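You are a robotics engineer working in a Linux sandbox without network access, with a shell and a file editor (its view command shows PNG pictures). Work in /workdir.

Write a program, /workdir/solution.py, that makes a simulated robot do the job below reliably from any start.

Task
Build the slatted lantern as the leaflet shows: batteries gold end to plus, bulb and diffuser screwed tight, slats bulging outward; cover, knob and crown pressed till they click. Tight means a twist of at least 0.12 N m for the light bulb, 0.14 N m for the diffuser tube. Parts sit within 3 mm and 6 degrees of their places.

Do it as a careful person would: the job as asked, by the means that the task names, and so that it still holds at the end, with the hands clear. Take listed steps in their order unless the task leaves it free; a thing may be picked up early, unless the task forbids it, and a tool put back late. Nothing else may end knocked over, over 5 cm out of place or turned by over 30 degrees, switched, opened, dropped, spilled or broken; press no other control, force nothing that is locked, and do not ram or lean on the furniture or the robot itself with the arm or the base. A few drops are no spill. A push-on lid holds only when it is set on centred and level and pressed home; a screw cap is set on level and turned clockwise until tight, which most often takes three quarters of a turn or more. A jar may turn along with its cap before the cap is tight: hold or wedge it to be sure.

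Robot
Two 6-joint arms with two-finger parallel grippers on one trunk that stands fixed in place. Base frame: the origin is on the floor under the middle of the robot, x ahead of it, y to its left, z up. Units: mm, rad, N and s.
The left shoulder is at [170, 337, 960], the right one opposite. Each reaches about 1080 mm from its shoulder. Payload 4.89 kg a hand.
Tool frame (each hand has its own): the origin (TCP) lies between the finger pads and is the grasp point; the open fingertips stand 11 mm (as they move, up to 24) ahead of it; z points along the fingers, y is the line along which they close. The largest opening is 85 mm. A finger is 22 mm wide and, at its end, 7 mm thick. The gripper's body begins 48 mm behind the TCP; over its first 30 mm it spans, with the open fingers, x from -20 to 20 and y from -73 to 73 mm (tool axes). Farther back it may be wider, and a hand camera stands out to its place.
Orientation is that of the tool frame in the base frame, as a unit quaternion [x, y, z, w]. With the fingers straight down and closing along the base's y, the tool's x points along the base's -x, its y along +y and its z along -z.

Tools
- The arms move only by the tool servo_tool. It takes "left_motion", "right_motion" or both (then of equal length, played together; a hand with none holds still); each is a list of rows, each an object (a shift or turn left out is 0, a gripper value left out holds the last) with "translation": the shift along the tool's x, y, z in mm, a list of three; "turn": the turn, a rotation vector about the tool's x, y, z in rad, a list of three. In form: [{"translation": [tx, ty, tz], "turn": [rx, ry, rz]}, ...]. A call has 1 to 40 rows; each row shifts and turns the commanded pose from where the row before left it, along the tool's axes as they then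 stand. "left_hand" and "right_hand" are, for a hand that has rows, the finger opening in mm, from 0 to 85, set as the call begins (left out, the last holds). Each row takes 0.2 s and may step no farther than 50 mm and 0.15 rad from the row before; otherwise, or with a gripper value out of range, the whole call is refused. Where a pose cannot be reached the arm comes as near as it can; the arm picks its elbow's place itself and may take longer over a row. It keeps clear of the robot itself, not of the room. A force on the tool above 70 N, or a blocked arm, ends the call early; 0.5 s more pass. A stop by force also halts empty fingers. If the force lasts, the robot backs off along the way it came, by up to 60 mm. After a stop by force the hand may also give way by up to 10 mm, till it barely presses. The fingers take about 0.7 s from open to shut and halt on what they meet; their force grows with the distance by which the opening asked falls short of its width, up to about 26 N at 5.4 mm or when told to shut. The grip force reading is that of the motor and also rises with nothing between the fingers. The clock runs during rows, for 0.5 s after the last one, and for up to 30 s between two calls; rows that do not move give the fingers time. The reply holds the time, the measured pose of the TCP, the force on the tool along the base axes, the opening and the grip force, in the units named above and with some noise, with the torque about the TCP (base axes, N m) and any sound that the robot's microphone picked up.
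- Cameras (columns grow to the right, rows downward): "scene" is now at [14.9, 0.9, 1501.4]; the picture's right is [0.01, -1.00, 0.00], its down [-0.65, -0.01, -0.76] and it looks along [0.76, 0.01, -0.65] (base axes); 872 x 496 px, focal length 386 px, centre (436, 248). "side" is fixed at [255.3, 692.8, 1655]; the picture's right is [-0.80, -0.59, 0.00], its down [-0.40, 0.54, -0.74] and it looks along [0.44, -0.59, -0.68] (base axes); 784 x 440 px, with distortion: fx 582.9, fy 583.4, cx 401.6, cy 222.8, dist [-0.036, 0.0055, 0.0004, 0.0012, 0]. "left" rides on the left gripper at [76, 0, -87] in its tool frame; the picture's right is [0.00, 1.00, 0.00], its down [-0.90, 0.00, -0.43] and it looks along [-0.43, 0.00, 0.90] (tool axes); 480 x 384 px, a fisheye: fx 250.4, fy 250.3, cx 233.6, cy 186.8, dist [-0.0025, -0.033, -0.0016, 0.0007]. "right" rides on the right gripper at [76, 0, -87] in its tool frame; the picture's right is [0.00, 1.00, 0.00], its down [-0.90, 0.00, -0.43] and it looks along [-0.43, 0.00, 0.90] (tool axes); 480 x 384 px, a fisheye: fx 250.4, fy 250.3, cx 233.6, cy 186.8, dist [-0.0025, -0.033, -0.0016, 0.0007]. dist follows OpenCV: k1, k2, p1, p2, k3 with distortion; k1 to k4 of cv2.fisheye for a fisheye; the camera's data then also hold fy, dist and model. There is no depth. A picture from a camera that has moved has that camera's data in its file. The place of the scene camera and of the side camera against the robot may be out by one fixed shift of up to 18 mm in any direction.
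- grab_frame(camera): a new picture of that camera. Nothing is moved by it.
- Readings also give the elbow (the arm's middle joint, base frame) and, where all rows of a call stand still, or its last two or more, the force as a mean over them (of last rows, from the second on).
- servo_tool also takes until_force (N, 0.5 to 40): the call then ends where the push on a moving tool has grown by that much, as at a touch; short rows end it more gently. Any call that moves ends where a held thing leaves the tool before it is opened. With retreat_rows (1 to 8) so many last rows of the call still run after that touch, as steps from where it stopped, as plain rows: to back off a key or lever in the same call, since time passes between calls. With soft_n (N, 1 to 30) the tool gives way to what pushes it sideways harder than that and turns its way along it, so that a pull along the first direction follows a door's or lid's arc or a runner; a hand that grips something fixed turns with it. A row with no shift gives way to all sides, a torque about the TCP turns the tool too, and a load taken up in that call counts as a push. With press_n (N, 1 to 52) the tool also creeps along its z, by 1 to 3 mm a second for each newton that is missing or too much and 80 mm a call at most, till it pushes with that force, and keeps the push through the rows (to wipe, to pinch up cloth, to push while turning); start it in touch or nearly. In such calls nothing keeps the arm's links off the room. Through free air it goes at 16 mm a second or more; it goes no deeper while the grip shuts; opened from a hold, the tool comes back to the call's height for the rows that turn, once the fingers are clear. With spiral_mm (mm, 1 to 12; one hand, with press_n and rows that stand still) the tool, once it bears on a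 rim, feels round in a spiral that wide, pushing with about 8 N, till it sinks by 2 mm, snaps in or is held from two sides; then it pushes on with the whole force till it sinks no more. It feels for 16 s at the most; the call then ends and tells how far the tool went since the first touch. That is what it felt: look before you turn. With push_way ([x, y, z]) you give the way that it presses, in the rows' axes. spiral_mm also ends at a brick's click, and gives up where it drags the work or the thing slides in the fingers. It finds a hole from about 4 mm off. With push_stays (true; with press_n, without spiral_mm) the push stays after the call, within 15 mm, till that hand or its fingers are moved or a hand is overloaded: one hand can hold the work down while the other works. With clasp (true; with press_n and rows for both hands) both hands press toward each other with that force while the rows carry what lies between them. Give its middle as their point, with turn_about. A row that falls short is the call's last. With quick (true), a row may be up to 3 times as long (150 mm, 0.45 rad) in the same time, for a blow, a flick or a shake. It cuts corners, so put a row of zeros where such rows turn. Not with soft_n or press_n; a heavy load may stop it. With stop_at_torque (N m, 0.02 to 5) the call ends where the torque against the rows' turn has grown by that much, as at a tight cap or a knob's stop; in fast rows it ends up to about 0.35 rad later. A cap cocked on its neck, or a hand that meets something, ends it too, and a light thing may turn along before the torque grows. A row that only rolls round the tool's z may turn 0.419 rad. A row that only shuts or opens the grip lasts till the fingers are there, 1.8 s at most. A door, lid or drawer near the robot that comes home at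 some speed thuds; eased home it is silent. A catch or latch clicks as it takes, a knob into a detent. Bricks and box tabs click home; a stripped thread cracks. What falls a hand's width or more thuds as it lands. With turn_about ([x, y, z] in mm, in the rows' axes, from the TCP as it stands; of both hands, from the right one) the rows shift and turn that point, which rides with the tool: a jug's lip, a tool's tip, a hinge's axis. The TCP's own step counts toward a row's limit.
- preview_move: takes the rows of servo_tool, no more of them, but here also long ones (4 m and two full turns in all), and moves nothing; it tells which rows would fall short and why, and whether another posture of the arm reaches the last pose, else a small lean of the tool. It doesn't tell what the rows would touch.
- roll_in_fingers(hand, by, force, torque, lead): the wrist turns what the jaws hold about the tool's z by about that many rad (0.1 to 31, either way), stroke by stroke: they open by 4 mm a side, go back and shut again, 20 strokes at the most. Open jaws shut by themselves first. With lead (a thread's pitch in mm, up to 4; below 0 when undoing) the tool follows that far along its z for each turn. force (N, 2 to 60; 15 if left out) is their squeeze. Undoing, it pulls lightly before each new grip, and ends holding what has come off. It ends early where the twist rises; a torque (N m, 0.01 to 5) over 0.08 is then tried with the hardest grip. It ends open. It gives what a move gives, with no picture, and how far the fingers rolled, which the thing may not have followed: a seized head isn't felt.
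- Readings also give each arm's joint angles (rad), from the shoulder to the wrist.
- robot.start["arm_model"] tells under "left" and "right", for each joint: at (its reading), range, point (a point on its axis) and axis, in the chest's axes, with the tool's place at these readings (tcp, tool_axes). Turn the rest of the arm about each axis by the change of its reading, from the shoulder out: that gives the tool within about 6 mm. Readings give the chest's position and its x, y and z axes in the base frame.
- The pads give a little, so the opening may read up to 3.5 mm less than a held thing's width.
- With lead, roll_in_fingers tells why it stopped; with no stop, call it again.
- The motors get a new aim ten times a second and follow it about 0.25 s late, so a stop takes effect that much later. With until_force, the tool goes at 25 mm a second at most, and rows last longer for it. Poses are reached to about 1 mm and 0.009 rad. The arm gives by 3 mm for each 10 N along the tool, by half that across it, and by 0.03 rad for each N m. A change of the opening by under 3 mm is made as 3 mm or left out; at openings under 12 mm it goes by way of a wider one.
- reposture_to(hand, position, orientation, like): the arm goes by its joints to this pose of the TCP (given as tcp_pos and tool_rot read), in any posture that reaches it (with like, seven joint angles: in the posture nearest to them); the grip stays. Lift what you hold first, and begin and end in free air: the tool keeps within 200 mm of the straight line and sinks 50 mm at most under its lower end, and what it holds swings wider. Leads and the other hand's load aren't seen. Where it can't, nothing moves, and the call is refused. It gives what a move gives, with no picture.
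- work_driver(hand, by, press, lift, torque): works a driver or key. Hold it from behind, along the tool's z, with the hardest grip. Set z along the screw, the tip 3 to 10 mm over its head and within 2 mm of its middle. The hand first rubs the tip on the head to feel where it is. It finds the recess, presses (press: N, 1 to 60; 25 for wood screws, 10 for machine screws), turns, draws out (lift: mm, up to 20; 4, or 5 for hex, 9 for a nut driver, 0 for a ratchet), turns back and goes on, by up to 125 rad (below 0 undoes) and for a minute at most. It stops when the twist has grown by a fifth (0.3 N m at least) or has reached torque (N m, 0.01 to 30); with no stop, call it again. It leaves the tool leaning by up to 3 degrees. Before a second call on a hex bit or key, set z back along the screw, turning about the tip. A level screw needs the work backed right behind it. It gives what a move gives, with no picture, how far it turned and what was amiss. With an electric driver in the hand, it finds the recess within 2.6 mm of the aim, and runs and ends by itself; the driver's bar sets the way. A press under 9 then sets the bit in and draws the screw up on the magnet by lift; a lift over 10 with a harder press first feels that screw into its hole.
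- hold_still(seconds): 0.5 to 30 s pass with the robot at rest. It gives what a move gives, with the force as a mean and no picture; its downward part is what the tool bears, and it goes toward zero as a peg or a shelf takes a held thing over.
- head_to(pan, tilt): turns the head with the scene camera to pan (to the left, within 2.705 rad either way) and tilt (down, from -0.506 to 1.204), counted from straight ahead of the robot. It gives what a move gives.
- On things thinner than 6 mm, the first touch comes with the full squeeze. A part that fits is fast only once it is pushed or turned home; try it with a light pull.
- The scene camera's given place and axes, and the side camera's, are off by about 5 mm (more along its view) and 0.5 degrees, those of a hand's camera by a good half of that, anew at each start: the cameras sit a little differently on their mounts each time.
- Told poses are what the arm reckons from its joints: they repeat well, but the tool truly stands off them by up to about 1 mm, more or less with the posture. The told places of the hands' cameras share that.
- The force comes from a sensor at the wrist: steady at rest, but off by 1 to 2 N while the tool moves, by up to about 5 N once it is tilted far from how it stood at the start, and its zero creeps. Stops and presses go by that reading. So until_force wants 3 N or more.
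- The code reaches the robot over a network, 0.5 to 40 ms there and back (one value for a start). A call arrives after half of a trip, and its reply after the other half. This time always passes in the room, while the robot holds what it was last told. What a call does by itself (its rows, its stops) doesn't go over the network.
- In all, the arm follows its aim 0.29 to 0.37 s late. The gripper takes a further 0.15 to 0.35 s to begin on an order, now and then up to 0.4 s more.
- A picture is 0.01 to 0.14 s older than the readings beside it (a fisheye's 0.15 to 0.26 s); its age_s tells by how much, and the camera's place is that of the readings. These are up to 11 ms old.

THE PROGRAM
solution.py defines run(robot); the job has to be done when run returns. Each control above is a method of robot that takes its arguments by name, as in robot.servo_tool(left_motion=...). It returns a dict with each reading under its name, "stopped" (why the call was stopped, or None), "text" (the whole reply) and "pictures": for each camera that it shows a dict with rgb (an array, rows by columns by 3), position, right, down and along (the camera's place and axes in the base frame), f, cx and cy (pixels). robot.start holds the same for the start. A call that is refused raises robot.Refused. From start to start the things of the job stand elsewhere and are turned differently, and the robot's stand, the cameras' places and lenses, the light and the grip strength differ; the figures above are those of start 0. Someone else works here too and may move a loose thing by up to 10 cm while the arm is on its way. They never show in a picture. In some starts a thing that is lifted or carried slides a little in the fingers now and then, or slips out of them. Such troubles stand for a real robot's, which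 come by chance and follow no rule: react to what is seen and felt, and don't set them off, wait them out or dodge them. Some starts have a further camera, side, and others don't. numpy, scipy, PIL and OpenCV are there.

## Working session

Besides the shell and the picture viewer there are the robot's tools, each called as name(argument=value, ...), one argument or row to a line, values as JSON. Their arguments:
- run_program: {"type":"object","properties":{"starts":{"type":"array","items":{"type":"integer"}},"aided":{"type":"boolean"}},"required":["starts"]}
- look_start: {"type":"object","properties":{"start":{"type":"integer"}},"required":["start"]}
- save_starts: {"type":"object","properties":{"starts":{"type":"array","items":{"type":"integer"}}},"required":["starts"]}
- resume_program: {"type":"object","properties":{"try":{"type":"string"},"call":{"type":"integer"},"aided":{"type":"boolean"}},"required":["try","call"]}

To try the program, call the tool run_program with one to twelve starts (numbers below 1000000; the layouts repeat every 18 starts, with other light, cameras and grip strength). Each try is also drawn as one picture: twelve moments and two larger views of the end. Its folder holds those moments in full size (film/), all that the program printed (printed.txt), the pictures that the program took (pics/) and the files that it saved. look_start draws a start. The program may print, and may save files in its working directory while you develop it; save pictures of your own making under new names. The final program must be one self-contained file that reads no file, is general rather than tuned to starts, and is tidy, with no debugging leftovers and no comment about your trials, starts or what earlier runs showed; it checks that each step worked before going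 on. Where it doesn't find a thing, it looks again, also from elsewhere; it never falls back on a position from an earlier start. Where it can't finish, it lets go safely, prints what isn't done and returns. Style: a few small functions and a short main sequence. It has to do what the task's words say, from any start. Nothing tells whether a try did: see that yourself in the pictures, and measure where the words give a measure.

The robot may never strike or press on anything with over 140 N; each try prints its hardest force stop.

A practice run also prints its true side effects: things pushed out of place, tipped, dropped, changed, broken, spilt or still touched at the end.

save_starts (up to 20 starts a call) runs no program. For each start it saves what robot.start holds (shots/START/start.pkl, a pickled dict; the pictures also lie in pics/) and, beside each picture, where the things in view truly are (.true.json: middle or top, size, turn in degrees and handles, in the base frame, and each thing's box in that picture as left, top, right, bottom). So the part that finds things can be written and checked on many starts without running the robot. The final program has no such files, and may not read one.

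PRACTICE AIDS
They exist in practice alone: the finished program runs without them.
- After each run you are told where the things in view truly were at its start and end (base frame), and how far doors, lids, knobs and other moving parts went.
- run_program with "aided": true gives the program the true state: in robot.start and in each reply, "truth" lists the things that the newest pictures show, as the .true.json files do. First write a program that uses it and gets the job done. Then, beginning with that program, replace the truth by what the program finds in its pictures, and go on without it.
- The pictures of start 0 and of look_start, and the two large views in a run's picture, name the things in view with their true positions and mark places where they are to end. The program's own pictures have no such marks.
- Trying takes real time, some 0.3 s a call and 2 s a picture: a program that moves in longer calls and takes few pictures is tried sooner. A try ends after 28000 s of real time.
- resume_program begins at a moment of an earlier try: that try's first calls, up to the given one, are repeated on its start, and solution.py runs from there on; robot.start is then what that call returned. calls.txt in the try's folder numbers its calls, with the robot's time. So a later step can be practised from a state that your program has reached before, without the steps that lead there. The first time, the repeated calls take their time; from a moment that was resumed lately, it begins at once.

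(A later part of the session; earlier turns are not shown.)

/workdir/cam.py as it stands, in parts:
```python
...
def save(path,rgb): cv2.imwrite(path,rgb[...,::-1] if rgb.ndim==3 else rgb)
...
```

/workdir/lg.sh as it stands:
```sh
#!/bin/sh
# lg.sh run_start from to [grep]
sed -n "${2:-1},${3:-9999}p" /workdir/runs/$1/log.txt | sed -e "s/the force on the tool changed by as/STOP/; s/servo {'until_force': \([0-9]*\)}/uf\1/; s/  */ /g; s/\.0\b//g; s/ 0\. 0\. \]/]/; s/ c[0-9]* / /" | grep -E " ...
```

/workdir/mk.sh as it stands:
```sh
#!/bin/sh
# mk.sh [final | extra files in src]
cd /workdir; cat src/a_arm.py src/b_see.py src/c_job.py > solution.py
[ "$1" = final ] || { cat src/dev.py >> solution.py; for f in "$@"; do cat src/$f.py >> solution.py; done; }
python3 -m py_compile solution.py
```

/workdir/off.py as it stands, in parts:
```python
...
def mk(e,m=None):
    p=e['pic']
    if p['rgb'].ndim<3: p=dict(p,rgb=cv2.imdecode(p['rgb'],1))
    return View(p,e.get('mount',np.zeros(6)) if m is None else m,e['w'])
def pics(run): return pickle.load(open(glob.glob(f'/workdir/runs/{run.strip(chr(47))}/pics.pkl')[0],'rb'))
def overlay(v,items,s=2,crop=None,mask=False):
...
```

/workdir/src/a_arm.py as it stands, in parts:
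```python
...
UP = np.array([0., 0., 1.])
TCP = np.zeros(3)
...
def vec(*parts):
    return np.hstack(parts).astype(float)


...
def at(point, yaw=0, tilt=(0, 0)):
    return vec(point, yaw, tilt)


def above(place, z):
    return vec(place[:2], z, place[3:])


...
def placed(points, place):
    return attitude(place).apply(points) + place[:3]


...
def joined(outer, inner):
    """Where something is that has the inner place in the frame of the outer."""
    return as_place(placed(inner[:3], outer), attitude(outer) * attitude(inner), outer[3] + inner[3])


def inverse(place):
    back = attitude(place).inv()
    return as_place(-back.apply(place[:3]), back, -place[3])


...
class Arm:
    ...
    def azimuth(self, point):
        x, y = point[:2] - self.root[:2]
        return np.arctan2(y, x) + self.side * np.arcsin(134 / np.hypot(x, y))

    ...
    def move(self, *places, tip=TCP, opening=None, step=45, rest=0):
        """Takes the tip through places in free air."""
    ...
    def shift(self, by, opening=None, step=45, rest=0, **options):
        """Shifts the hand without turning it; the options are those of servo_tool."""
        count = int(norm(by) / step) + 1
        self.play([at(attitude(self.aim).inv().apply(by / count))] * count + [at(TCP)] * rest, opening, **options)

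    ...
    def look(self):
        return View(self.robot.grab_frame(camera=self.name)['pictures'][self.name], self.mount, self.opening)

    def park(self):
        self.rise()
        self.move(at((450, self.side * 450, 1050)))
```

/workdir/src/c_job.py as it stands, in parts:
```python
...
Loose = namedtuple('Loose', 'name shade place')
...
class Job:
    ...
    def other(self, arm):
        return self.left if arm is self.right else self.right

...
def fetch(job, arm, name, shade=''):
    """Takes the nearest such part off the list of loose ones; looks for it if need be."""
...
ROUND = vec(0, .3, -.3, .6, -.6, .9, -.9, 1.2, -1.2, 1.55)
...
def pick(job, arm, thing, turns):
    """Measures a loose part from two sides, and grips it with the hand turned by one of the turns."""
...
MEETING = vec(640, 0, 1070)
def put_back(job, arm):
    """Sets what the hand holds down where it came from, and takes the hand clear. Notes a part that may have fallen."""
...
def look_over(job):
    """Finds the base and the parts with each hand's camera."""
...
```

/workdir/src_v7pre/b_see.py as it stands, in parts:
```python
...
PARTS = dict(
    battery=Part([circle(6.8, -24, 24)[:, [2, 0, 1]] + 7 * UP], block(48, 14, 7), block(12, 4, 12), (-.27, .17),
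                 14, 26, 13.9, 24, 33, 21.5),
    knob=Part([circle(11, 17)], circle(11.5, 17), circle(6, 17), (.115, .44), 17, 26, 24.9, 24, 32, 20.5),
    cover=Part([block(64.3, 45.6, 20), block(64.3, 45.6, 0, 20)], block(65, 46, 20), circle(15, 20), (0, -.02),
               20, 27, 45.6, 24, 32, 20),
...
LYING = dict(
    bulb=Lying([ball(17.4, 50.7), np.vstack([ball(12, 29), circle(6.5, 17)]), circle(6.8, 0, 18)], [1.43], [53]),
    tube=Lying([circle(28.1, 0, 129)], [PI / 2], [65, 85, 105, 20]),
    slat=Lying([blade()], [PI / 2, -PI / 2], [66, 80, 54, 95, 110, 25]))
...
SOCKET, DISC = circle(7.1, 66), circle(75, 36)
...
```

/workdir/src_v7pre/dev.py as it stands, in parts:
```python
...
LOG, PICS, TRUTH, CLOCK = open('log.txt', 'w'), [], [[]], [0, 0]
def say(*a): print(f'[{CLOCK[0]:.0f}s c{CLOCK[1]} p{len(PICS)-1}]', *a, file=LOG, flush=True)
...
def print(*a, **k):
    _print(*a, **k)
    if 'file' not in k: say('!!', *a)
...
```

View /workdir/runs/026_start61/film.png

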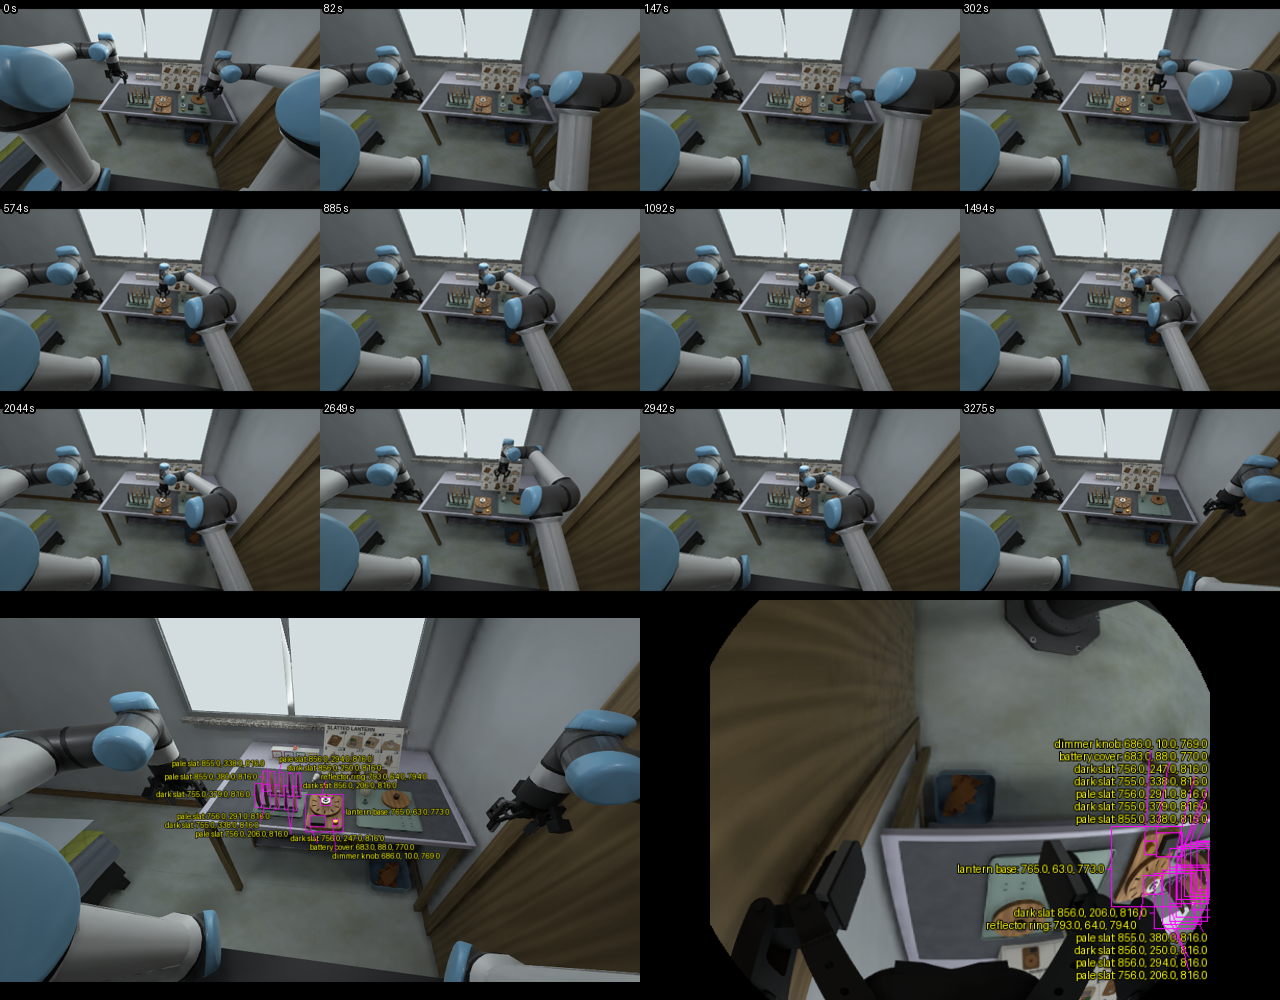

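```bash
cd /workdir; cat off.py; ./lg.sh 026_start61 | awk '/DONE fit_ring/{f=1} f' | grep -v " dip " | sed -n '48,140p' | cut -c1-150
```

```text
import pickle,time,glob,json,sys
for f in ('a_arm','b_see','c_job'): exec(open(f'/workdir/src/{f}.py').read())
from cam import grid as tile, save
def mk(e,m=None):
    p=e['pic']
    if p['rgb'].ndim<3: p=dict(p,rgb=cv2.imdecode(p['rgb'],1))
    return View(p,e.get('mount',np.zeros(6)) if m is None else m,e['w'])
def pics(run): return pickle.load(open(glob.glob(f'/workdir/runs/{run.strip(chr(47))}/pics.pkl')[0],'rb'))
def overlay(v,items,s=2,crop=None,mask=False):
    im=v.picture['rgb'].copy()
    if mask: im[v.clear==0]=im[v.clear==0]*.7+[40,0,40]
    im=cv2.resize(im,None,fx=s,fy=s,interpolation=cv2.INTER_CUBIC)
    for shape,place in items:
        for b in shape:
            for u in v.project(placed(v.outline(b,place)[0],place)): cv2.circle(im,tuple(np.round((u+.5)*s-.5).astype(int)),0 if s<2 else 1,(255,0,0),-1)
    if crop is not None:
        c=(v.project(crop[0])*s).astype(int); r=int(crop[1]*s); im=cv2.copyMakeBorder(im,3*r,3*r,3*r,3*r,0)[max(c[1]+2*r,0):c[1]+4*r,max(c[0]+2*r,0):c[0]+4*r]
    return im
np.set_printoptions(precision=3,suppress=True,linewidth=170)
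[1427s p63] carried to z 97
[1445s p65] base [792.09 64. ] 0.0363 0.94 
[1445s p65] find_base [792.09 64. 740.75 0.04]
[1454s p69] fallen bulb 12
[1454s p69] guess 0.64 1 [ 863. -102. 760.] tilt 83 
[1454s p69] guess 0.59 0.92 [791. 63. 806.] tilt 18 
[1454s p69] guess 0.39 1 [ 855. -115. 787.] tilt 17 
[1482s p71] closer [0.57 3.42 4.2 ] 0.57
[1495s p71] close right hold [ 3. 10. 53.] off [-0.36 0.24 -7.25 0. -0. 0.01] w 34.8 34.3 hand [ 881.2 -101.1 781.6 -0.3 -0.3 -0. ]
[1526s p71] close left hold [10. -3. 7.] off [-0.04 0.15 0.8 -0. 0. -0. ] w 13.6 13.7 hand [ 640.5 -0.2 1068.7 0. -0.8 0. ]
[1531s p71] handed [-0.8 3.4 0.5] 
[1555s p71] close right hold [ 0. 0. 48.] off [ 0.7 0.13 -0.66 6.28 -0. -0. ] w 34.4 34.1 hand [ 641. -0.2 1071. -1.6 0.8 0. ]
[1560s p71] handed [ 1.8 -4.1 3.1] 
[1566s p71] RETRIEVED True
[1580s p71] carried to z 281
[1580s p72] base [793.27 63.5 ] 0.0357 0.95 
[1589s p73] base [792.85 63.96] 0.0365 0.96 
[1606s p73] touch [ 0.4 1. -2.8] S
[1720s p73] NOT in -0.5
[1724s p73] carried to z 92
[1724s p74] base [792.77 63.66] 0.0371 0.96 
[1731s p75] base [792.85 63.53] 0.0373 0.95 
[1744s p75] touch [ 0.4 0.8 -1.8] S
[1864s p75] NOT in -0
[1868s p75] carried to z 93
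[1868s p76] base [792.9 63.53] 0.0367 0.95 
[1875s p77] base [793.02 63.84] 0.0359 0.96 
[1888s p77] touch [ 0.5 0.4 -5.6] S
[1900s p77] NOT in -1.7
[1903s p77] carried to z 93
[1903s p78] base [792.68 63.78] 0.0363 0.96 
[1907s p79] base [792.99 63.81] 0.0364 0.96 
[1919s p79] touch [ 0.6 0.5 -5.5] S
[1930s p79] NOT in -1.6
[1932s p79] !! fit_bulb: the bulb does not go onto its mount
[1937s p79] carried to z 92
[1961s p81] base [792.02 63.91] 0.0361 0.94 
[1961s p81] find_base [792.02 63.91 740.75 0.04]
[1970s p85] fallen bulb 15
[1970s p85] guess 0.85 1 [ 863. -132. 780.] tilt 14 
[1970s p85] guess 0.56 1 [856. 228. 753.] tilt 93 
[1970s p85] guess 0.55 1 [ 873. -139. 787.] tilt 64 
[1996s p87] closer [-0.27 -0.35 -0.09] 0.79
[2012s p87] close right hold [ 0. 0. 48.] off [-0.39 0.9 0.56 0. 0. -0. ] w 34.4 33.6 hand [ 860.8 -132.7 793. -0. -0.1 -0.2]
[2014s p87] RETRIEVED True
[2024s p87] carried to z 91
[2024s p88] base [792.86 63.72] 0.0355 0.97 
[2028s p89] base [792.92 63.88] 0.0362 0.95 
[2044s p89] touch [0.6 0.3 0.9] S
[2176s p89] NOT in 2.9
[2180s p89] carried to z 96
[2180s p90] base [792.87 63.98] 0.037 0.97 
[2187s p91] base [792.83 63.84] 0.0363 0.96 
[2198s p91] touch [ 0.2 -0.5 0.8] S
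[2316s p91] NOT in 3.2
[2320s p91] carried to z 95
[2320s p92] base [793.14 63.78] 0.036 0.96 
[2323s p93] base [792.97 63.67] 0.0355 0.97 
[2340s p93] touch [0.3 0.6 0.8] S
[2457s p93] NOT in 3.4
[2460s p93] carried to z 96
[2460s p94] base [793.09 63.63] 0.0364 0.95 
[2468s p95] base [793.06 63.89] 0.0368 0.96 
[2483s p95] touch [-0.6 -0.2 0.7] S
[2594s p95] NOT in 2.2
[2595s p95] !! fit_bulb: the bulb does not go onto its mount
[2605s p95] carried to z 99
[2622s p97] base [792.36 63.77] 0.0364 0.93 
[2622s p97] find_base [792.36 63.77 740.75 0.04]
[2631s p101] fallen bulb 10
[2631s p101] guess 0.8 1 [ 844. -136. 783.] tilt 3 
[2631s p101] guess 0.56 1 [855. 228. 755.] tilt 92 
[2631s p101] guess 0.53 0.99 [818. 64. 793.] tilt 85 
[2657s p103] closer [ 0.05 -1.05 1.37] 0.93
[2667s p103] close right hold [ 0. 0. 48.] off [ 0.25 -0.24 1.23 -0.] w 34.4 33.6 hand [ 843.7 -137.2 797.8 0. 0.1 0. ]
[2669s p103] RETRIEVED True
[2679s p103] carried to z 94
[2679s p104] base [792.97 64.05] 0.0364 0.96 
[2686s p105] base [792.86 63.82] 0.0366 0.95 
[2701s p105] touch [-1.1 -0.7 -5.3] S
[2826s p105] in -10.5
[2832s p105] servo {'press_n': 6} [795.2 62.6 828.2] F [ 1. -1.6 4.3] Tz 0.08 w 33.1 
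[2868s p105] roll_ {'hand': 'right', 'by': 16, 'force': 20, 'torque': 0.08, 'lead': 2.8} [792.2 64.1 838.9] F [-0.8 0.6 -0.1] Tz 0.06 w 0 the grip shu
[2883s p105] servo {'press_n': 12, 'stop_at_torque': 0.2} [792.9 62.8 830. ] F [-3. -2.8 11.4] Tz 0.13 w 0 
[2885s p105] twist 0.07
[2888s p105] roll_ {'hand': 'right', 'by': 16, 'force': 20, 'torque': 0.08, 'lead': 2.8} [792.6 62.6 830.2] F [-1.1 2.3 1.5] Tz 0.04 w 0 the jaws are 
[2903s p105] servo {'press_n': 12, 'stop_at_torque': 0.2} [794.4 61.7 830.1] F [-1.6 -4.6 12.3] Tz 0.15 w 0 
[2905s p105] twist 0.09
[2908s p105] roll_ {'hand': 'right', 'by': 16, 'force': 20, 'torque': 0.08, 'lead': 2.8} [794.2 61.5 830.2] F [-1. 0.6 1.8] Tz 0.06 w 0 the jaws are s
[2925s p105] servo {'press_n': 12, 'stop_at_torque': 0.2} [795.1 60.8 830.3] F [ 0. -1.8 9.6] Tz 0.13 w 0 
[2927s p105] twist 0.1
[2930s p105] roll_ {'hand': 'right', 'by': 16, 'force': 20, 'torque': 0.08, 'lead': 2.8} [795.1 60.8 830.3] F [-0.6 0.9 -0.1] Tz 0.06 w 0 the jaws are
[2942s p105] servo {'press_n': 12, 'stop_at_torque': 0.2} [795.6 59.7 830.2] F [-3.8 -3.3 12.4] Tz 0.1 w 0 
```

```bash
cd /workdir; ./lg.sh 026_start61 1 45 | grep -v "uf\|dip"; cat > t41.py <<'EOF'
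from off import *
run=sys.argv[1]; P=pics(run); ims=[]
for i in map(int,sys.argv[2:]):
    e=P[i]; v=mk(e); h=e['held']
    pl=joined(e['place'],h[3]); 
    ims.append(overlay(v,[(LYING['bulb'].shape,pl),([SOCKET],e['base'])],s=4,crop=(placed(vec(0,0,25),pl),55)))
save(tile(ims,3),'/workdir/tmp.png') if False else cv2.imwrite('/workdir/tmp.png',np.vstack([np.hstack(ims[k:k+3]) for k in range(0,len(ims),3)])[:,:,::-1])
EOF
python3 t41.py 026_start61 45 47 57 73 89 105
```

```text
[6s p1] find_base [808.96 66.82 740. 0.01]
[22s p6] calibrated left [809.28 61.41 740.25 0.01] [-4.36 -1.02 -2.51 -0.44 0. -0.51]
[32s p9] survey psl[766 293] psl[865 338] psl[766 205] dsl[766 248] psl[864 382] psl[865 294] dsl[866 206] dsl[764 337] dsl[764 381] dsl[866 249]
[40s p11] base [810.13 58.82] 0.0119 0.97 
[40s p11] find_base [810.13 58.82 740.25 0.01]
[55s p16] calibrated right [809.91 61.6 740.75 0.01] [-0.19 -1.4 2.99 0.07 0.83 0.24]
[65s p19] survey ba[ 778 -314] ba[ 728 -314] kn[ 729 -130] co[ 774 -201] ri[ 792 -130] bu[ 860 -130] tu[ 931 -135] cr[ 894 -284]
[65s p19] DONE draw_near
[83s p21] part battery [ 778.86 -314.06 744.75 4.72 0. ] 0.78 true [779, -314, 751] y-90 t9
[99s p21] carried to z 60
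[99s p22] base [810.08 62.28] 0.0109 0.90 
[105s p23] base [809.85 62.35] 0.0112 0.87 
[117s p23] touch [ 0.3 0.4 -9.3] S
[132s p23] pressed 16 off -1.4
[132s p23] DONE fit_battery
[147s p25] part battery [ 728.45 -315.5 744.75 4.72 0. ] 0.81 true [729, -314, 751] y-90 t9
[165s p25] carried to z 56
[165s p26] base [810.27 61.37] 0.0121 0.87 
[173s p27] base [810.14 61.33] 0.0122 0.86 
[188s p27] touch [ 0. 0. -3.4] S
[201s p27] pressed 16 off -1.8
[201s p27] DONE fit_battery
[214s p29] part knob [ 729.15 -130.58 746.81] 0.85 true [730, -130, 752] y-90 t0
[230s p29] carried to z 57
[230s p30] base [809.45 62.11] 0.0118 0.88 
[237s p31] base [809.88 61.95] 0.0118 0.89 
[250s p31] touch [0.6 0.7 3.9] S
[268s p31] in -6.1
[278s p31] pressed 16 off 0.4
[291s p31] pressed 26 off -0.6
[291s p31] DONE fit_cap knob
[309s p33] part cover [ 773.78 -201.05 744.75 3.03 0. ] 0.81 true [775, -201, 754] y-7 t0
[330s p33] carried to z 64
[330s p34] base [809.81 62.07] 0.0116 0.89 
[338s p35] base [809.78 62.28] 0.0115 0.90 
[346s p35] touch [0.5 0.1 1.2] S
[356s p35] in -10.8
[366s p35] pressed 16 off -0.6
```

View /workdir/tmp.png

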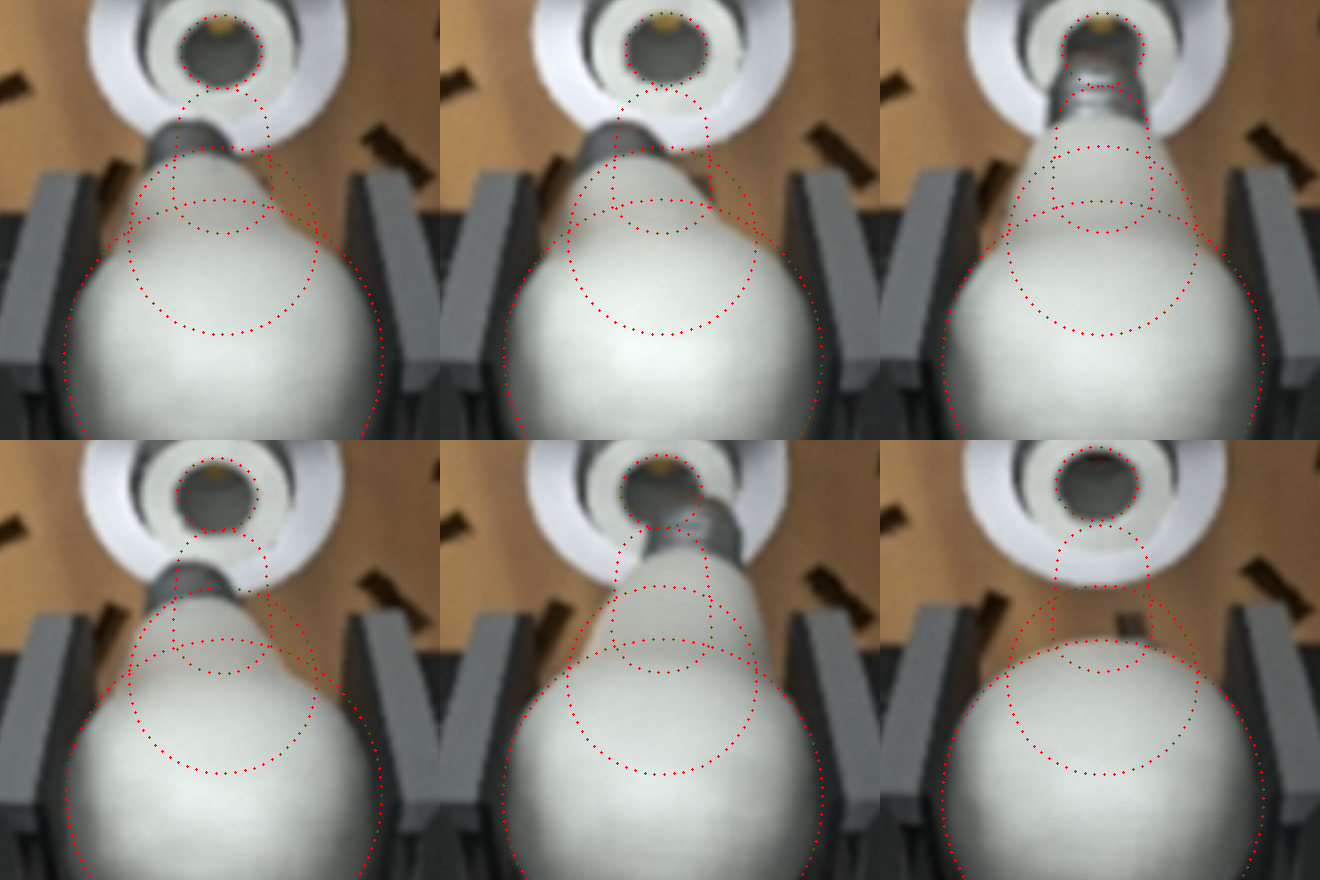

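```bash
cd /workdir; cat > t42.py <<'EOF'
from off import *
ims=[]
for run,i in (('026_start61',42),('026_start61',43),('026_start61',44),('026_start62',42),('026_start62',43),('026_start62',44)):
    P=pics(run); e=P[i]; v=mk(e); h=e['held']
    if h: pl=joined(e['place'],h[3])
    else: pl=[x for x in P[i:] if x['held']][0]['held'][2]
    print(run,i,e['caller'],e['place'],pl, h and h[3])
    ims.append(overlay(v,[(LYING['bulb'].shape,pl)],s=4,crop=(placed(vec(0,0,25),pl),55)))
cv2.imwrite('/workdir/tmp.png',np.vstack([np.hstack(ims[k:k+3]) for k in range(0,len(ims),3)])[:,:,::-1])
EOF
python3 t42.py; ./lg.sh 026_start61 | awk '/DONE fit_cap cover/{f=1} f' | head -24
```

```text
026_start61 42 pick [ 859.2   -174.9    964.8      0.267    0.001    0.004] [ 860.007 -130.682  744.75     0.       0.       0.   ] None
026_start61 43 pick [ 859.8   -129.8    851.      -0.002    0.002    0.004] [ 860.007 -130.682  744.75     0.       0.       0.   ] None
026_start61 44 bring [793.5    62.6   882.6     3.025  -0.002  -0.004] [793.488  62.516 834.65    3.025  -0.002   0.   ] [  0.199   0.    -47.949   0.      0.     -0.004]
026_start62 42 pick [ 868.7   -227.     965.6      0.834   -0.003    0.003] [ 868.401 -181.524  744.659    0.       0.       0.   ] None
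026_start62 43 pick [ 868.2   -182.1    851.      -0.301   -0.002    0.002] [ 868.401 -181.524  744.659    0.       0.       0.   ] None
026_start62 44 bring [782.3     2.1   881.9     2.963  -0.     -0.002] [781.903   2.18  833.959   3.263   0.     -0.   ] [  0.5     0.    -47.94    0.3     0.     -0.002]
[366s p35] DONE fit_cap cover
[370s p36] base [809.83 61.66] 0.0132 0.98 
[386s p37] base [792.7 62.7] 0.0304 0.97 
[386s p37] DONE draw_near
[398s p39] part ring [ 793.74 -130.45 744.75] 0.94 true [793, -130, 750] y-90 t0
[409s p39] carried to z 91
[409s p40] base [792.93 62.42] 0.0309 0.89 
[415s p41] base [792.78 62.41] 0.0304 0.90 
[424s p41] touch [-0. 0.1 0.2] S
[435s p41] dip [ 0.2 0.5 -5.6] 
[439s p41] in -17.7
[450s p41] pressed 4 off -0.7
[450s p41] DONE fit_ring
[462s p43] part bulb [ 860.01 -130.68 744.75] 0.79 
[484s p43] carried to z 94
[484s p44] base [792.41 62.44] 0.0305 0.96 
[487s p45] base [792.52 62.49] 0.0314 0.94 
[502s p45] touch [-0.1 -0.2 -1.4] S
[513s p45] dip [ 0.5 -0.1 0.6] S
[520s p45] dip [ 0.3 -0.1 0.4] S
[532s p45] dip [ 0.1 -0.9 0.1] S
[542s p45] dip [0.7 0.4 0.5] S
[553s p45] dip [-0.4 0.1 0.5] S
[563s p45] dip [ 0.5 -0.4 0.4] S
```

View /workdir/tmp.png

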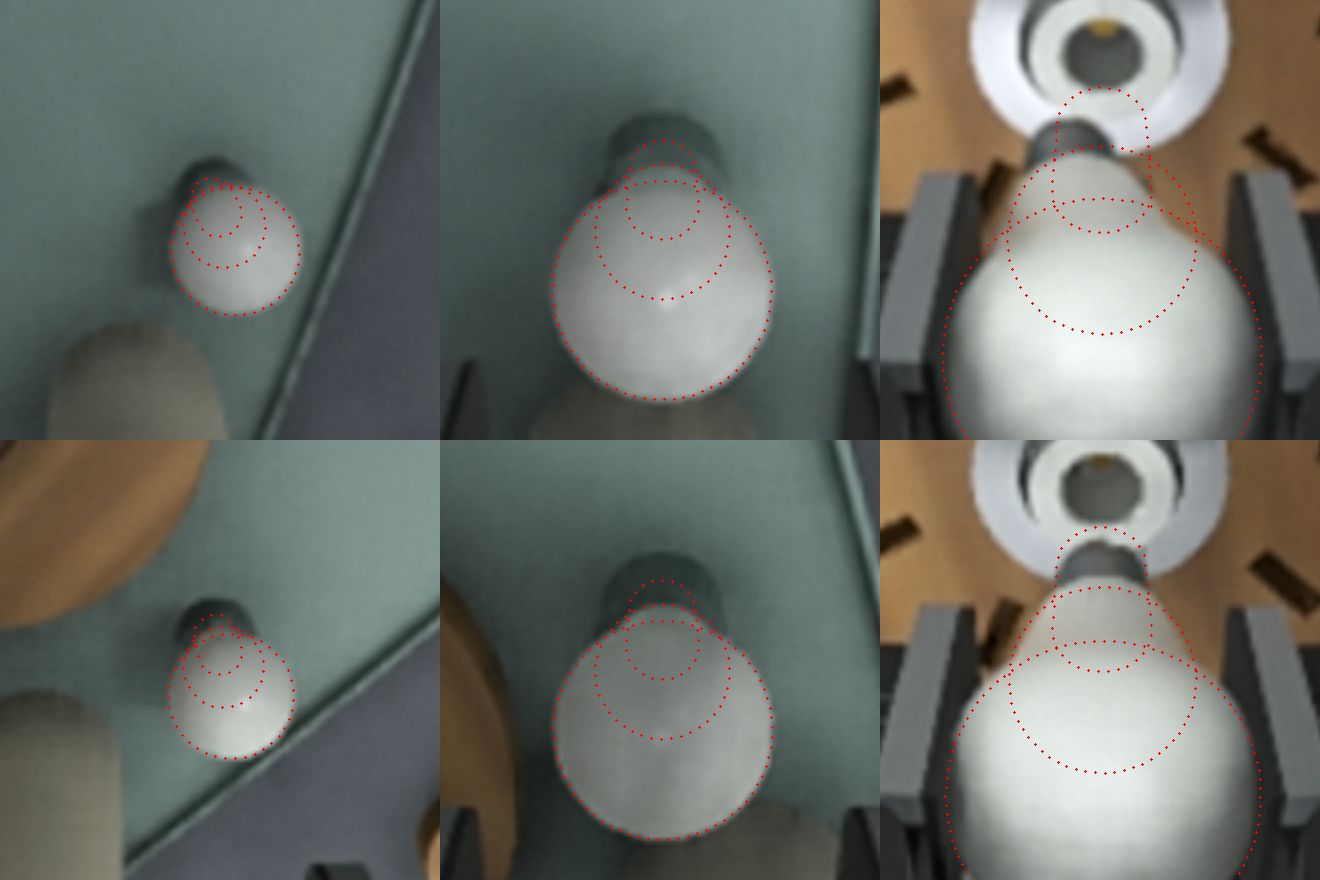

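```bash
cd /workdir; cp -r src src_v7; cat src/expB.py | head -40; cat > src/expC.py <<'EOF'


rng = np.random.default_rng(int(time.time()))
_grasp, LEAN = grasp, [np.zeros(2)]
def grasp(arm, name, place, turn):
    hand = _grasp(arm, name, place, turn)
    return joined(hand, at(TCP, 0, LEAN[0]))

def show(job, arm, true):
    helper = job.other(arm)
    arm.move(above(arm.aim, MEETING[2]), step=20)
    arm.move(at(MEETING, arm.azimuth(MEETING) - 2.3))
    helper.move(at(MEETING + (0, helper.side * 165, 60), 0, (-helper.side * 1., 0)), opening=20)
    for turn in (-2.3, -.8, .8, 2.3):
        arm.move(at(MEETING, arm.azimuth(MEETING) + turn), rest=3)
        for eye in (helper, arm):
            eye.look(); PICS[-1].update(true=true, holder=arm.place, hw=arm.opening, part=tuple(arm.held), own=eye is arm)
    helper.park()
    arm.move(at(MEETING))

def build(job):
    look_over(job)
    for arm, name, n in ((job.right, 'bulb', 3), (job.right, 'tube', 2), (job.left, 'slat', 1)):
        job.other(arm).park()
        for k in range(n):
            try:
                LEAN[0] = rng.uniform(-.2, .2, 2) * {'bulb': (1, 1), 'tube': (0, .5), 'slat': (0, .5)}[name]
                thing = fetch(job, arm, name, 'pale' * (name == 'slat'))
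                pick(job, arm, thing, [0] if name == 'slat' else ROUND)
                true = joined(inverse(arm.place), arm.held.origin)
                arm.held = arm.held._replace(spot=true); say('true spot', name, true)
                arm.shift(45 * UP, step=8)
                show(job, arm, true)
                origin = arm.held.origin
                put_back(job, arm); job.lost = None
                job.loose.append(Loose(name, thing.shade, origin))
            except Trouble as t:
                print(name, t); put_back(job, arm); break
EOF
./mk.sh expC
```

```text
def fall(job, arm, step, *details):
    DROP[0] = 1
    try: attempt(job, arm, step, *details)
    except Trouble as t:
        say('!! GAVE UP', t); DROP[0] = 0
        for h in job.left, job.right: put_back(job, h)
        job.lost = None; job.other(arm).park()
_attempt = attempt
def attempt(job, arm, step, *details):
    job.goal = None
    for failures in range(3):
        try:
            if failures: recover(job, arm)
            return step(job, *details)
        except (Trouble, job.robot.Refused) as trouble: print(f'{step.__name__}: {trouble}')
    raise Trouble(f'{step.__name__} did not work')
def build(job):
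    seed(job); r = RNG[0]; right, left = job.right, job.left
    right.park(); attempt(job, left, calibrate, left); job.home = job.base; survey(job, left); left.park()
    attempt(job, right, calibrate, right); survey(job, right)
    xs = [thing.place[0] for thing in job.loose]; job.front, job.middle = min(xs), np.mean(xs)
    kind = {0: .1, 1: .9, 2: .5, 3: .9, 4: .5, 5: .9}[int(job.robot.start['right_tcp_pos'][0] * 10 + job.robot.start['pictures']['left']['rgb'].sum()) % 6]
    if kind < .3:
        attempt(job, right, draw_near, [(right, at(vec(xy, 85))) for xy in BAYS + [SHAFT]])
        for bay in BAYS: fall(job, right, fit_battery, bay)
        fall(job, right, fit_cap, 'knob', SHAFT)
        fall(job, right, fit_cap, 'cover', HOLDER)
    attempt(job, right, draw_near, [(right, at(228 * UP))] + [(left, slat_spot(a) + at(169 * UP)) for a in SLOT_ANGLES])
    if .3 < kind < .6:
        for step in fit_ring, fit_bulb, fit_tube: fall(job, right, step)
    else:
        attempt(job, right, fit_ring); attempt(job, right, fit_tube)
    right.park()
    angles = list(r.permutation(SLOT_ANGLES))
    for k in range(3 if kind > .6 else 1): fall(job, left, fit_slat, ('pale', 'dark')[int(r.integers(2))], angles.pop())
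    left.park()
```

run_program(
  starts=[2,4,7,61],
  aided=true,
)

```text
start 2: the program ran to its end; ended at 343 s after 214 calls; force stops 0; side effects: none; picture: runs/027_start2/film.png
truly, at the start (base frame, mm): lantern base middle [746.0, -5.0, 773.0], turned -87.0 degrees; pale slat middle [771.0, 317.0, 816.0], turned 175.0 degrees; dark slat middle [759.0, 188.0, 816.0], turned 175.0 degrees; pale slat middle [767.0, 276.0, 816.0], turned 175.0 degrees; dark slat middle [755.0, 144.0, 816.0], turned 175.0 degrees; pale slat middle [763.0, 232.0, 816.0], turned 175.0 degrees; dark slat middle [672.0, 326.0, 816.0], turned 175.0 degrees; pale slat middle [664.0, 238.0, 816.0], turned 175.0 degrees; dark slat middle [668.0, 285.0, 816.0], turned 175.0 degrees; pale slat middle [656.0, 153.0, 816.0], turned 175.0 degrees; dark slat middle [660.0, 195.0, 816.0], turned 175.0 degrees; reflector ring middle [693.0, -180.0, 750.0], turned -90.0 degrees; lantern battery middle [679.0, -364.0, 751.0], turned -90.0 degrees; lantern battery middle [629.0, -364.0, 751.0], turned -90.0 degrees; battery cover middle [624.0, -246.0, 754.0], turned -88.0 degrees; dimmer knob middle [630.0, -180.0, 752.0], turned -90.0 degrees
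truly, at the end (base frame, mm): lantern base middle [746.0, -5.0, 773.0], turned -87.0 degrees; pale slat middle [771.0, 318.0, 815.0], turned 175.0 degrees; dark slat middle [759.0, 186.0, 815.0], turned 175.0 degrees; pale slat middle [767.0, 274.0, 815.0], turned 175.0 degrees; dark slat middle [756.0, 142.0, 815.0], turned 175.0 degrees; pale slat middle [763.0, 230.0, 815.0], turned 175.0 degrees; dark slat middle [672.0, 327.0, 815.0], turned 175.0 degrees; pale slat middle [664.0, 239.0, 815.0], turned 175.0 degrees; dark slat middle [668.0, 283.0, 815.0], turned 175.0 degrees; pale slat middle [622.0, 146.0, 754.0], turned -153.0 degrees; dark slat middle [660.0, 195.0, 815.0], turned 175.0 degrees; reflector ring middle [693.0, -180.0, 750.0], turned -90.0 degrees; lantern battery middle [679.0, -364.0, 751.0], turned -90.0 degrees; lantern battery middle [629.0, -364.0, 751.0], turned -90.0 degrees; battery cover middle [624.0, -246.0, 754.0], turned -88.0 degrees; dimmer knob middle [630.0, -180.0, 752.0], turned -90.0 degrees
bulb the fingers met something on the way to the bulb
slat the slat slipped out of the fingers

start 4: the program ran to its end; ended at 516 s after 292 calls; force stops 0; side effects: none; picture: runs/027_start4/film.png
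truly, at the start (base frame, mm): lantern base middle [844.0, 10.0, 773.0], turned -86.0 degrees; pale slat middle [879.0, 327.0, 816.0], turned 180.0 degrees; dark slat middle [879.0, 197.0, 816.0], turned -180.0 degrees; pale slat middle [879.0, 285.0, 816.0], turned -180.0 degrees; dark slat middle [879.0, 153.0, 816.0], turned -180.0 degrees; pale slat middle [879.0, 241.0, 816.0], turned -180.0 degrees; dark slat middle [779.0, 327.0, 816.0], turned 180.0 degrees; pale slat middle [779.0, 239.0, 816.0], turned 180.0 degrees; dark slat middle [779.0, 285.0, 816.0], turned -180.0 degrees; pale slat middle [779.0, 153.0, 816.0], turned -180.0 degrees; dark slat middle [779.0, 195.0, 816.0], turned 180.0 degrees; reflector ring middle [795.0, -188.0, 750.0], turned -90.0 degrees; lantern battery middle [782.0, -372.0, 751.0], turned -90.0 degrees; lantern battery middle [732.0, -372.0, 751.0], turned -90.0 degrees; battery cover middle [772.0, -278.0, 754.0], turned 146.0 degrees; dimmer knob middle [732.0, -188.0, 752.0], turned -90.0 degrees
truly, at the end (base frame, mm): lantern base middle [844.0, 10.0, 773.0], turned -86.0 degrees; pale slat middle [879.0, 328.0, 815.0], turned -180.0 degrees; dark slat middle [879.0, 196.0, 815.0], turned -180.0 degrees; pale slat middle [879.0, 284.0, 815.0], turned -180.0 degrees; dark slat middle [879.0, 152.0, 815.0], turned -180.0 degrees; pale slat middle [879.0, 240.0, 815.0], turned -180.0 degrees; dark slat middle [779.0, 328.0, 815.0], turned -180.0 degrees; pale slat middle [779.0, 240.0, 815.0], turned -180.0 degrees; dark slat middle [779.0, 284.0, 815.0], turned -180.0 degrees; pale slat middle [779.0, 153.0, 816.0], turned 179.0 degrees; dark slat middle [779.0, 196.0, 815.0], turned -180.0 degrees; reflector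 ring middle [796.0, -188.0, 750.0], turned -90.0 degrees; lantern battery middle [782.0, -372.0, 751.0], turned -90.0 degrees; lantern battery middle [732.0, -372.0, 751.0], turned -90.0 degrees; battery cover middle [772.0, -278.0, 754.0], turned 146.0 degrees; dimmer knob middle [733.0, -188.0, 752.0], turned -90.0 degrees

start 7: the program ran to its end; ended at 513 s after 287 calls; force stops 0; side effects: none; picture: runs/027_start7/film.png
truly, at the start (base frame, mm): lantern base middle [782.0, 62.0, 773.0], turned -89.0 degrees; pale slat middle [855.0, 380.0, 816.0], turned -180.0 degrees; dark slat middle [856.0, 250.0, 816.0], turned -180.0 degrees; pale slat middle [855.0, 338.0, 816.0], turned -180.0 degrees; dark slat middle [856.0, 206.0, 816.0], turned -180.0 degrees; pale slat middle [856.0, 294.0, 816.0], turned -180.0 degrees; dark slat middle [755.0, 379.0, 816.0], turned -180.0 degrees; pale slat middle [756.0, 291.0, 816.0], turned -180.0 degrees; dark slat middle [755.0, 338.0, 816.0], turned -180.0 degrees; pale slat middle [756.0, 206.0, 816.0], turned -180.0 degrees; dark slat middle [756.0, 247.0, 816.0], turned -180.0 degrees; reflector ring middle [793.0, -130.0, 750.0], turned -90.0 degrees; lantern battery middle [779.0, -314.0, 751.0], turned -90.0 degrees; lantern battery middle [729.0, -314.0, 751.0], turned -90.0 degrees; battery cover middle [775.0, -201.0, 754.0], turned -7.0 degrees; dimmer knob middle [730.0, -130.0, 752.0], turned -90.0 degrees
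truly, at the end (base frame, mm): lantern base middle [782.0, 62.0, 773.0], turned -89.0 degrees; pale slat middle [855.0, 381.0, 815.0], turned -180.0 degrees; dark slat middle [856.0, 249.0, 815.0], turned -180.0 degrees; pale slat middle [855.0, 337.0, 815.0], turned -180.0 degrees; dark slat middle [856.0, 205.0, 815.0], turned -180.0 degrees; pale slat middle [856.0, 293.0, 815.0], turned -180.0 degrees; dark slat middle [755.0, 380.0, 815.0], turned -180.0 degrees; pale slat middle [756.0, 292.0, 815.0], turned -180.0 degrees; dark slat middle [755.0, 336.0, 815.0], turned -180.0 degrees; pale slat middle [756.0, 204.0, 815.0], turned 179.0 degrees; dark slat middle [756.0, 248.0, 815.0], turned -180.0 degrees; reflector ring middle [792.0, -131.0, 750.0], turned -90.0 degrees; lantern battery middle [779.0, -315.0, 751.0], turned -90.0 degrees; lantern battery middle [729.0, -315.0, 751.0], turned -90.0 degrees; battery cover middle [774.0, -202.0, 754.0], turned -6.0 degrees; dimmer knob middle [729.0, -131.0, 752.0], turned -90.0 degrees

start 61: the program ran to its end; ended at 379 s after 225 calls; force stops 0; side effects: none; picture: runs/027_start61/film.png
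truly, at the start (base frame, mm): lantern base middle [782.0, 62.0, 773.0], turned -89.0 degrees; pale slat middle [855.0, 380.0, 816.0], turned -180.0 degrees; dark slat middle [856.0, 250.0, 816.0], turned -180.0 degrees; pale slat middle [855.0, 338.0, 816.0], turned -180.0 degrees; dark slat middle [856.0, 206.0, 816.0], turned -180.0 degrees; pale slat middle [856.0, 294.0, 816.0], turned -180.0 degrees; dark slat middle [755.0, 379.0, 816.0], turned -180.0 degrees; pale slat middle [756.0, 291.0, 816.0], turned -180.0 degrees; dark slat middle [755.0, 338.0, 816.0], turned -180.0 degrees; pale slat middle [756.0, 206.0, 816.0], turned -180.0 degrees; dark slat middle [756.0, 247.0, 816.0], turned -180.0 degrees; reflector ring middle [793.0, -130.0, 750.0], turned -90.0 degrees; lantern battery middle [779.0, -314.0, 751.0], turned -90.0 degrees; lantern battery middle [729.0, -314.0, 751.0], turned -90.0 degrees; battery cover middle [775.0, -201.0, 754.0], turned -7.0 degrees; dimmer knob middle [730.0, -130.0, 752.0], turned -90.0 degrees
truly, at the end (base frame, mm): lantern base middle [782.0, 62.0, 773.0], turned -89.0 degrees; pale slat middle [855.0, 381.0, 815.0], turned -180.0 degrees; dark slat middle [856.0, 249.0, 815.0], turned -180.0 degrees; pale slat middle [855.0, 337.0, 815.0], turned -180.0 degrees; dark slat middle [856.0, 205.0, 815.0], turned -180.0 degrees; pale slat middle [855.0, 293.0, 815.0], turned -180.0 degrees; dark slat middle [755.0, 381.0, 815.0], turned -180.0 degrees; pale slat middle [755.0, 293.0, 815.0], turned -180.0 degrees; dark slat middle [755.0, 337.0, 815.0], turned -180.0 degrees; pale slat middle [755.0, 204.0, 815.0], turned -180.0 degrees; dark slat middle [756.0, 249.0, 815.0], turned -180.0 degrees; reflector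 ring middle [793.0, -130.0, 750.0], turned -90.0 degrees; lantern battery middle [779.0, -314.0, 751.0], turned -90.0 degrees; lantern battery middle [729.0, -314.0, 751.0], turned -90.0 degrees; battery cover middle [775.0, -201.0, 754.0], turned -6.0 degrees; dimmer knob middle [730.0, -130.0, 752.0], turned -90.0 degrees
bulb the fingers met something on the way to the bulb
```

```bash
cd /workdir; cat > t43.py <<'EOF'
from off import *
def groups(run):
    P=[e for e in pics(run) if 'true' in e]
    return [P[i:i+8] for i in range(0,len(P)-7,8)]
if __name__=='__main__':
    rows=[]
    for run,k in (('027_start4',0),('027_start7',1),('027_start4',3),('027_start7',5)):
        G=groups(run)[k]; row=[]
        for e in G[0:8:2]+G[1:4:2]:
            v=mk(e); name=e['part'][0]; pl=joined(e['holder'],e['true'])
            im=overlay(v,[(LYING[name].shape,pl)],s=3 if name=='bulb' else 1,crop=(placed(vec(0,0,PARTS[name].top*.42),pl),36 if name=='bulb' else 108))
            row.append(cv2.resize(im,(216,216)))
        rows.append(np.hstack(row)); print(name,G[0]['true'])
    cv2.imwrite('tmp.png',np.vstack(rows)[:,:,::-1])
EOF
python3 t43.py; grep -h "true spot\|!!" runs/027_start*/log.txt
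```

```text
bulb [ -5.819  -8.672 -47.027  -0.899  -0.184   0.131]
bulb [  1.248   5.058 -48.966   0.593   0.098  -0.012]
tube [  -3.374    0.378 -110.42    -0.002   -0.002    0.032]
slat [ -12.392    0.521 -128.708   -0.006    0.003    0.1  ]
[87s c58 p21] true spot bulb [ -6.36  -8.74 -47.12   0.3   -0.19   0.14]
[148s c94 p31] !! bulb the fingers met something on the way to the bulb
[168s c109 p33] true spot tube [  -4.48   -0.59 -109.76   -0.     -0.      0.05]
[237s c150 p43] true spot tube [   6.79    0.3  -109.94    0.      0.     -0.06]
[310s c193 p53] true spot slat [  -7.42    0.33 -128.9     0.     -0.      0.05]
[342s c213 p61] !! slat the slat slipped out of the fingers
[94s c62 p21] true spot bulb [ -5.82  -8.67 -47.03  -0.9   -0.18   0.13]
[169s c103 p31] true spot bulb [  5.96   8.59 -46.93   0.9    0.16  -0.12]
[243s c143 p41] true spot bulb [ -3.8   -1.59 -48.2   -0.    -0.03   0.09]
[321s c188 p51] true spot tube [  -3.37    0.38 -110.42   -0.     -0.      0.03]
[388s c224 p61] true spot tube [ -10.48   -0.06 -109.47   -0.      0.      0.09]
[466s c267 p71] true spot slat [   8.73    0.32 -128.36   -0.01   -0.     -0.07]
[88s c60 p21] true spot bulb [ -6.1   -9.38 -48.11   0.3   -0.19   0.13]
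[154s c96 p31] !! bulb the fingers met something on the way to the bulb
[182s c117 p33] true spot tube [ -13.69    0.66 -109.03    0.      0.      0.12]
[250s c155 p43] true spot tube [  -8.73    0.01 -110.04   -0.01    0.      0.08]
[327s c197 p53] true spot slat [  -7.2    -0.66 -129.26    0.     -0.      0.06]
[93s c61 p21] true spot bulb [  6.2    4.89 -50.12   0.61   0.09  -0.11]
[169s c102 p31] true spot bulb [  1.25   5.06 -48.97   0.59   0.1   -0.01]
[246s c144 p41] true spot bulb [ -4.14   7.81 -47.12   0.91   0.15   0.08]
[317s c182 p51] true spot tube [ -10.95   -0.05 -109.49    0.     -0.      0.09]
[384s c218 p61] true spot tube [  -7.76   -0.18 -109.56   -0.     -0.      0.07]
[465s c263 p71] true spot slat [ -12.39    0.52 -128.71   -0.01    0.      0.1 ]
```

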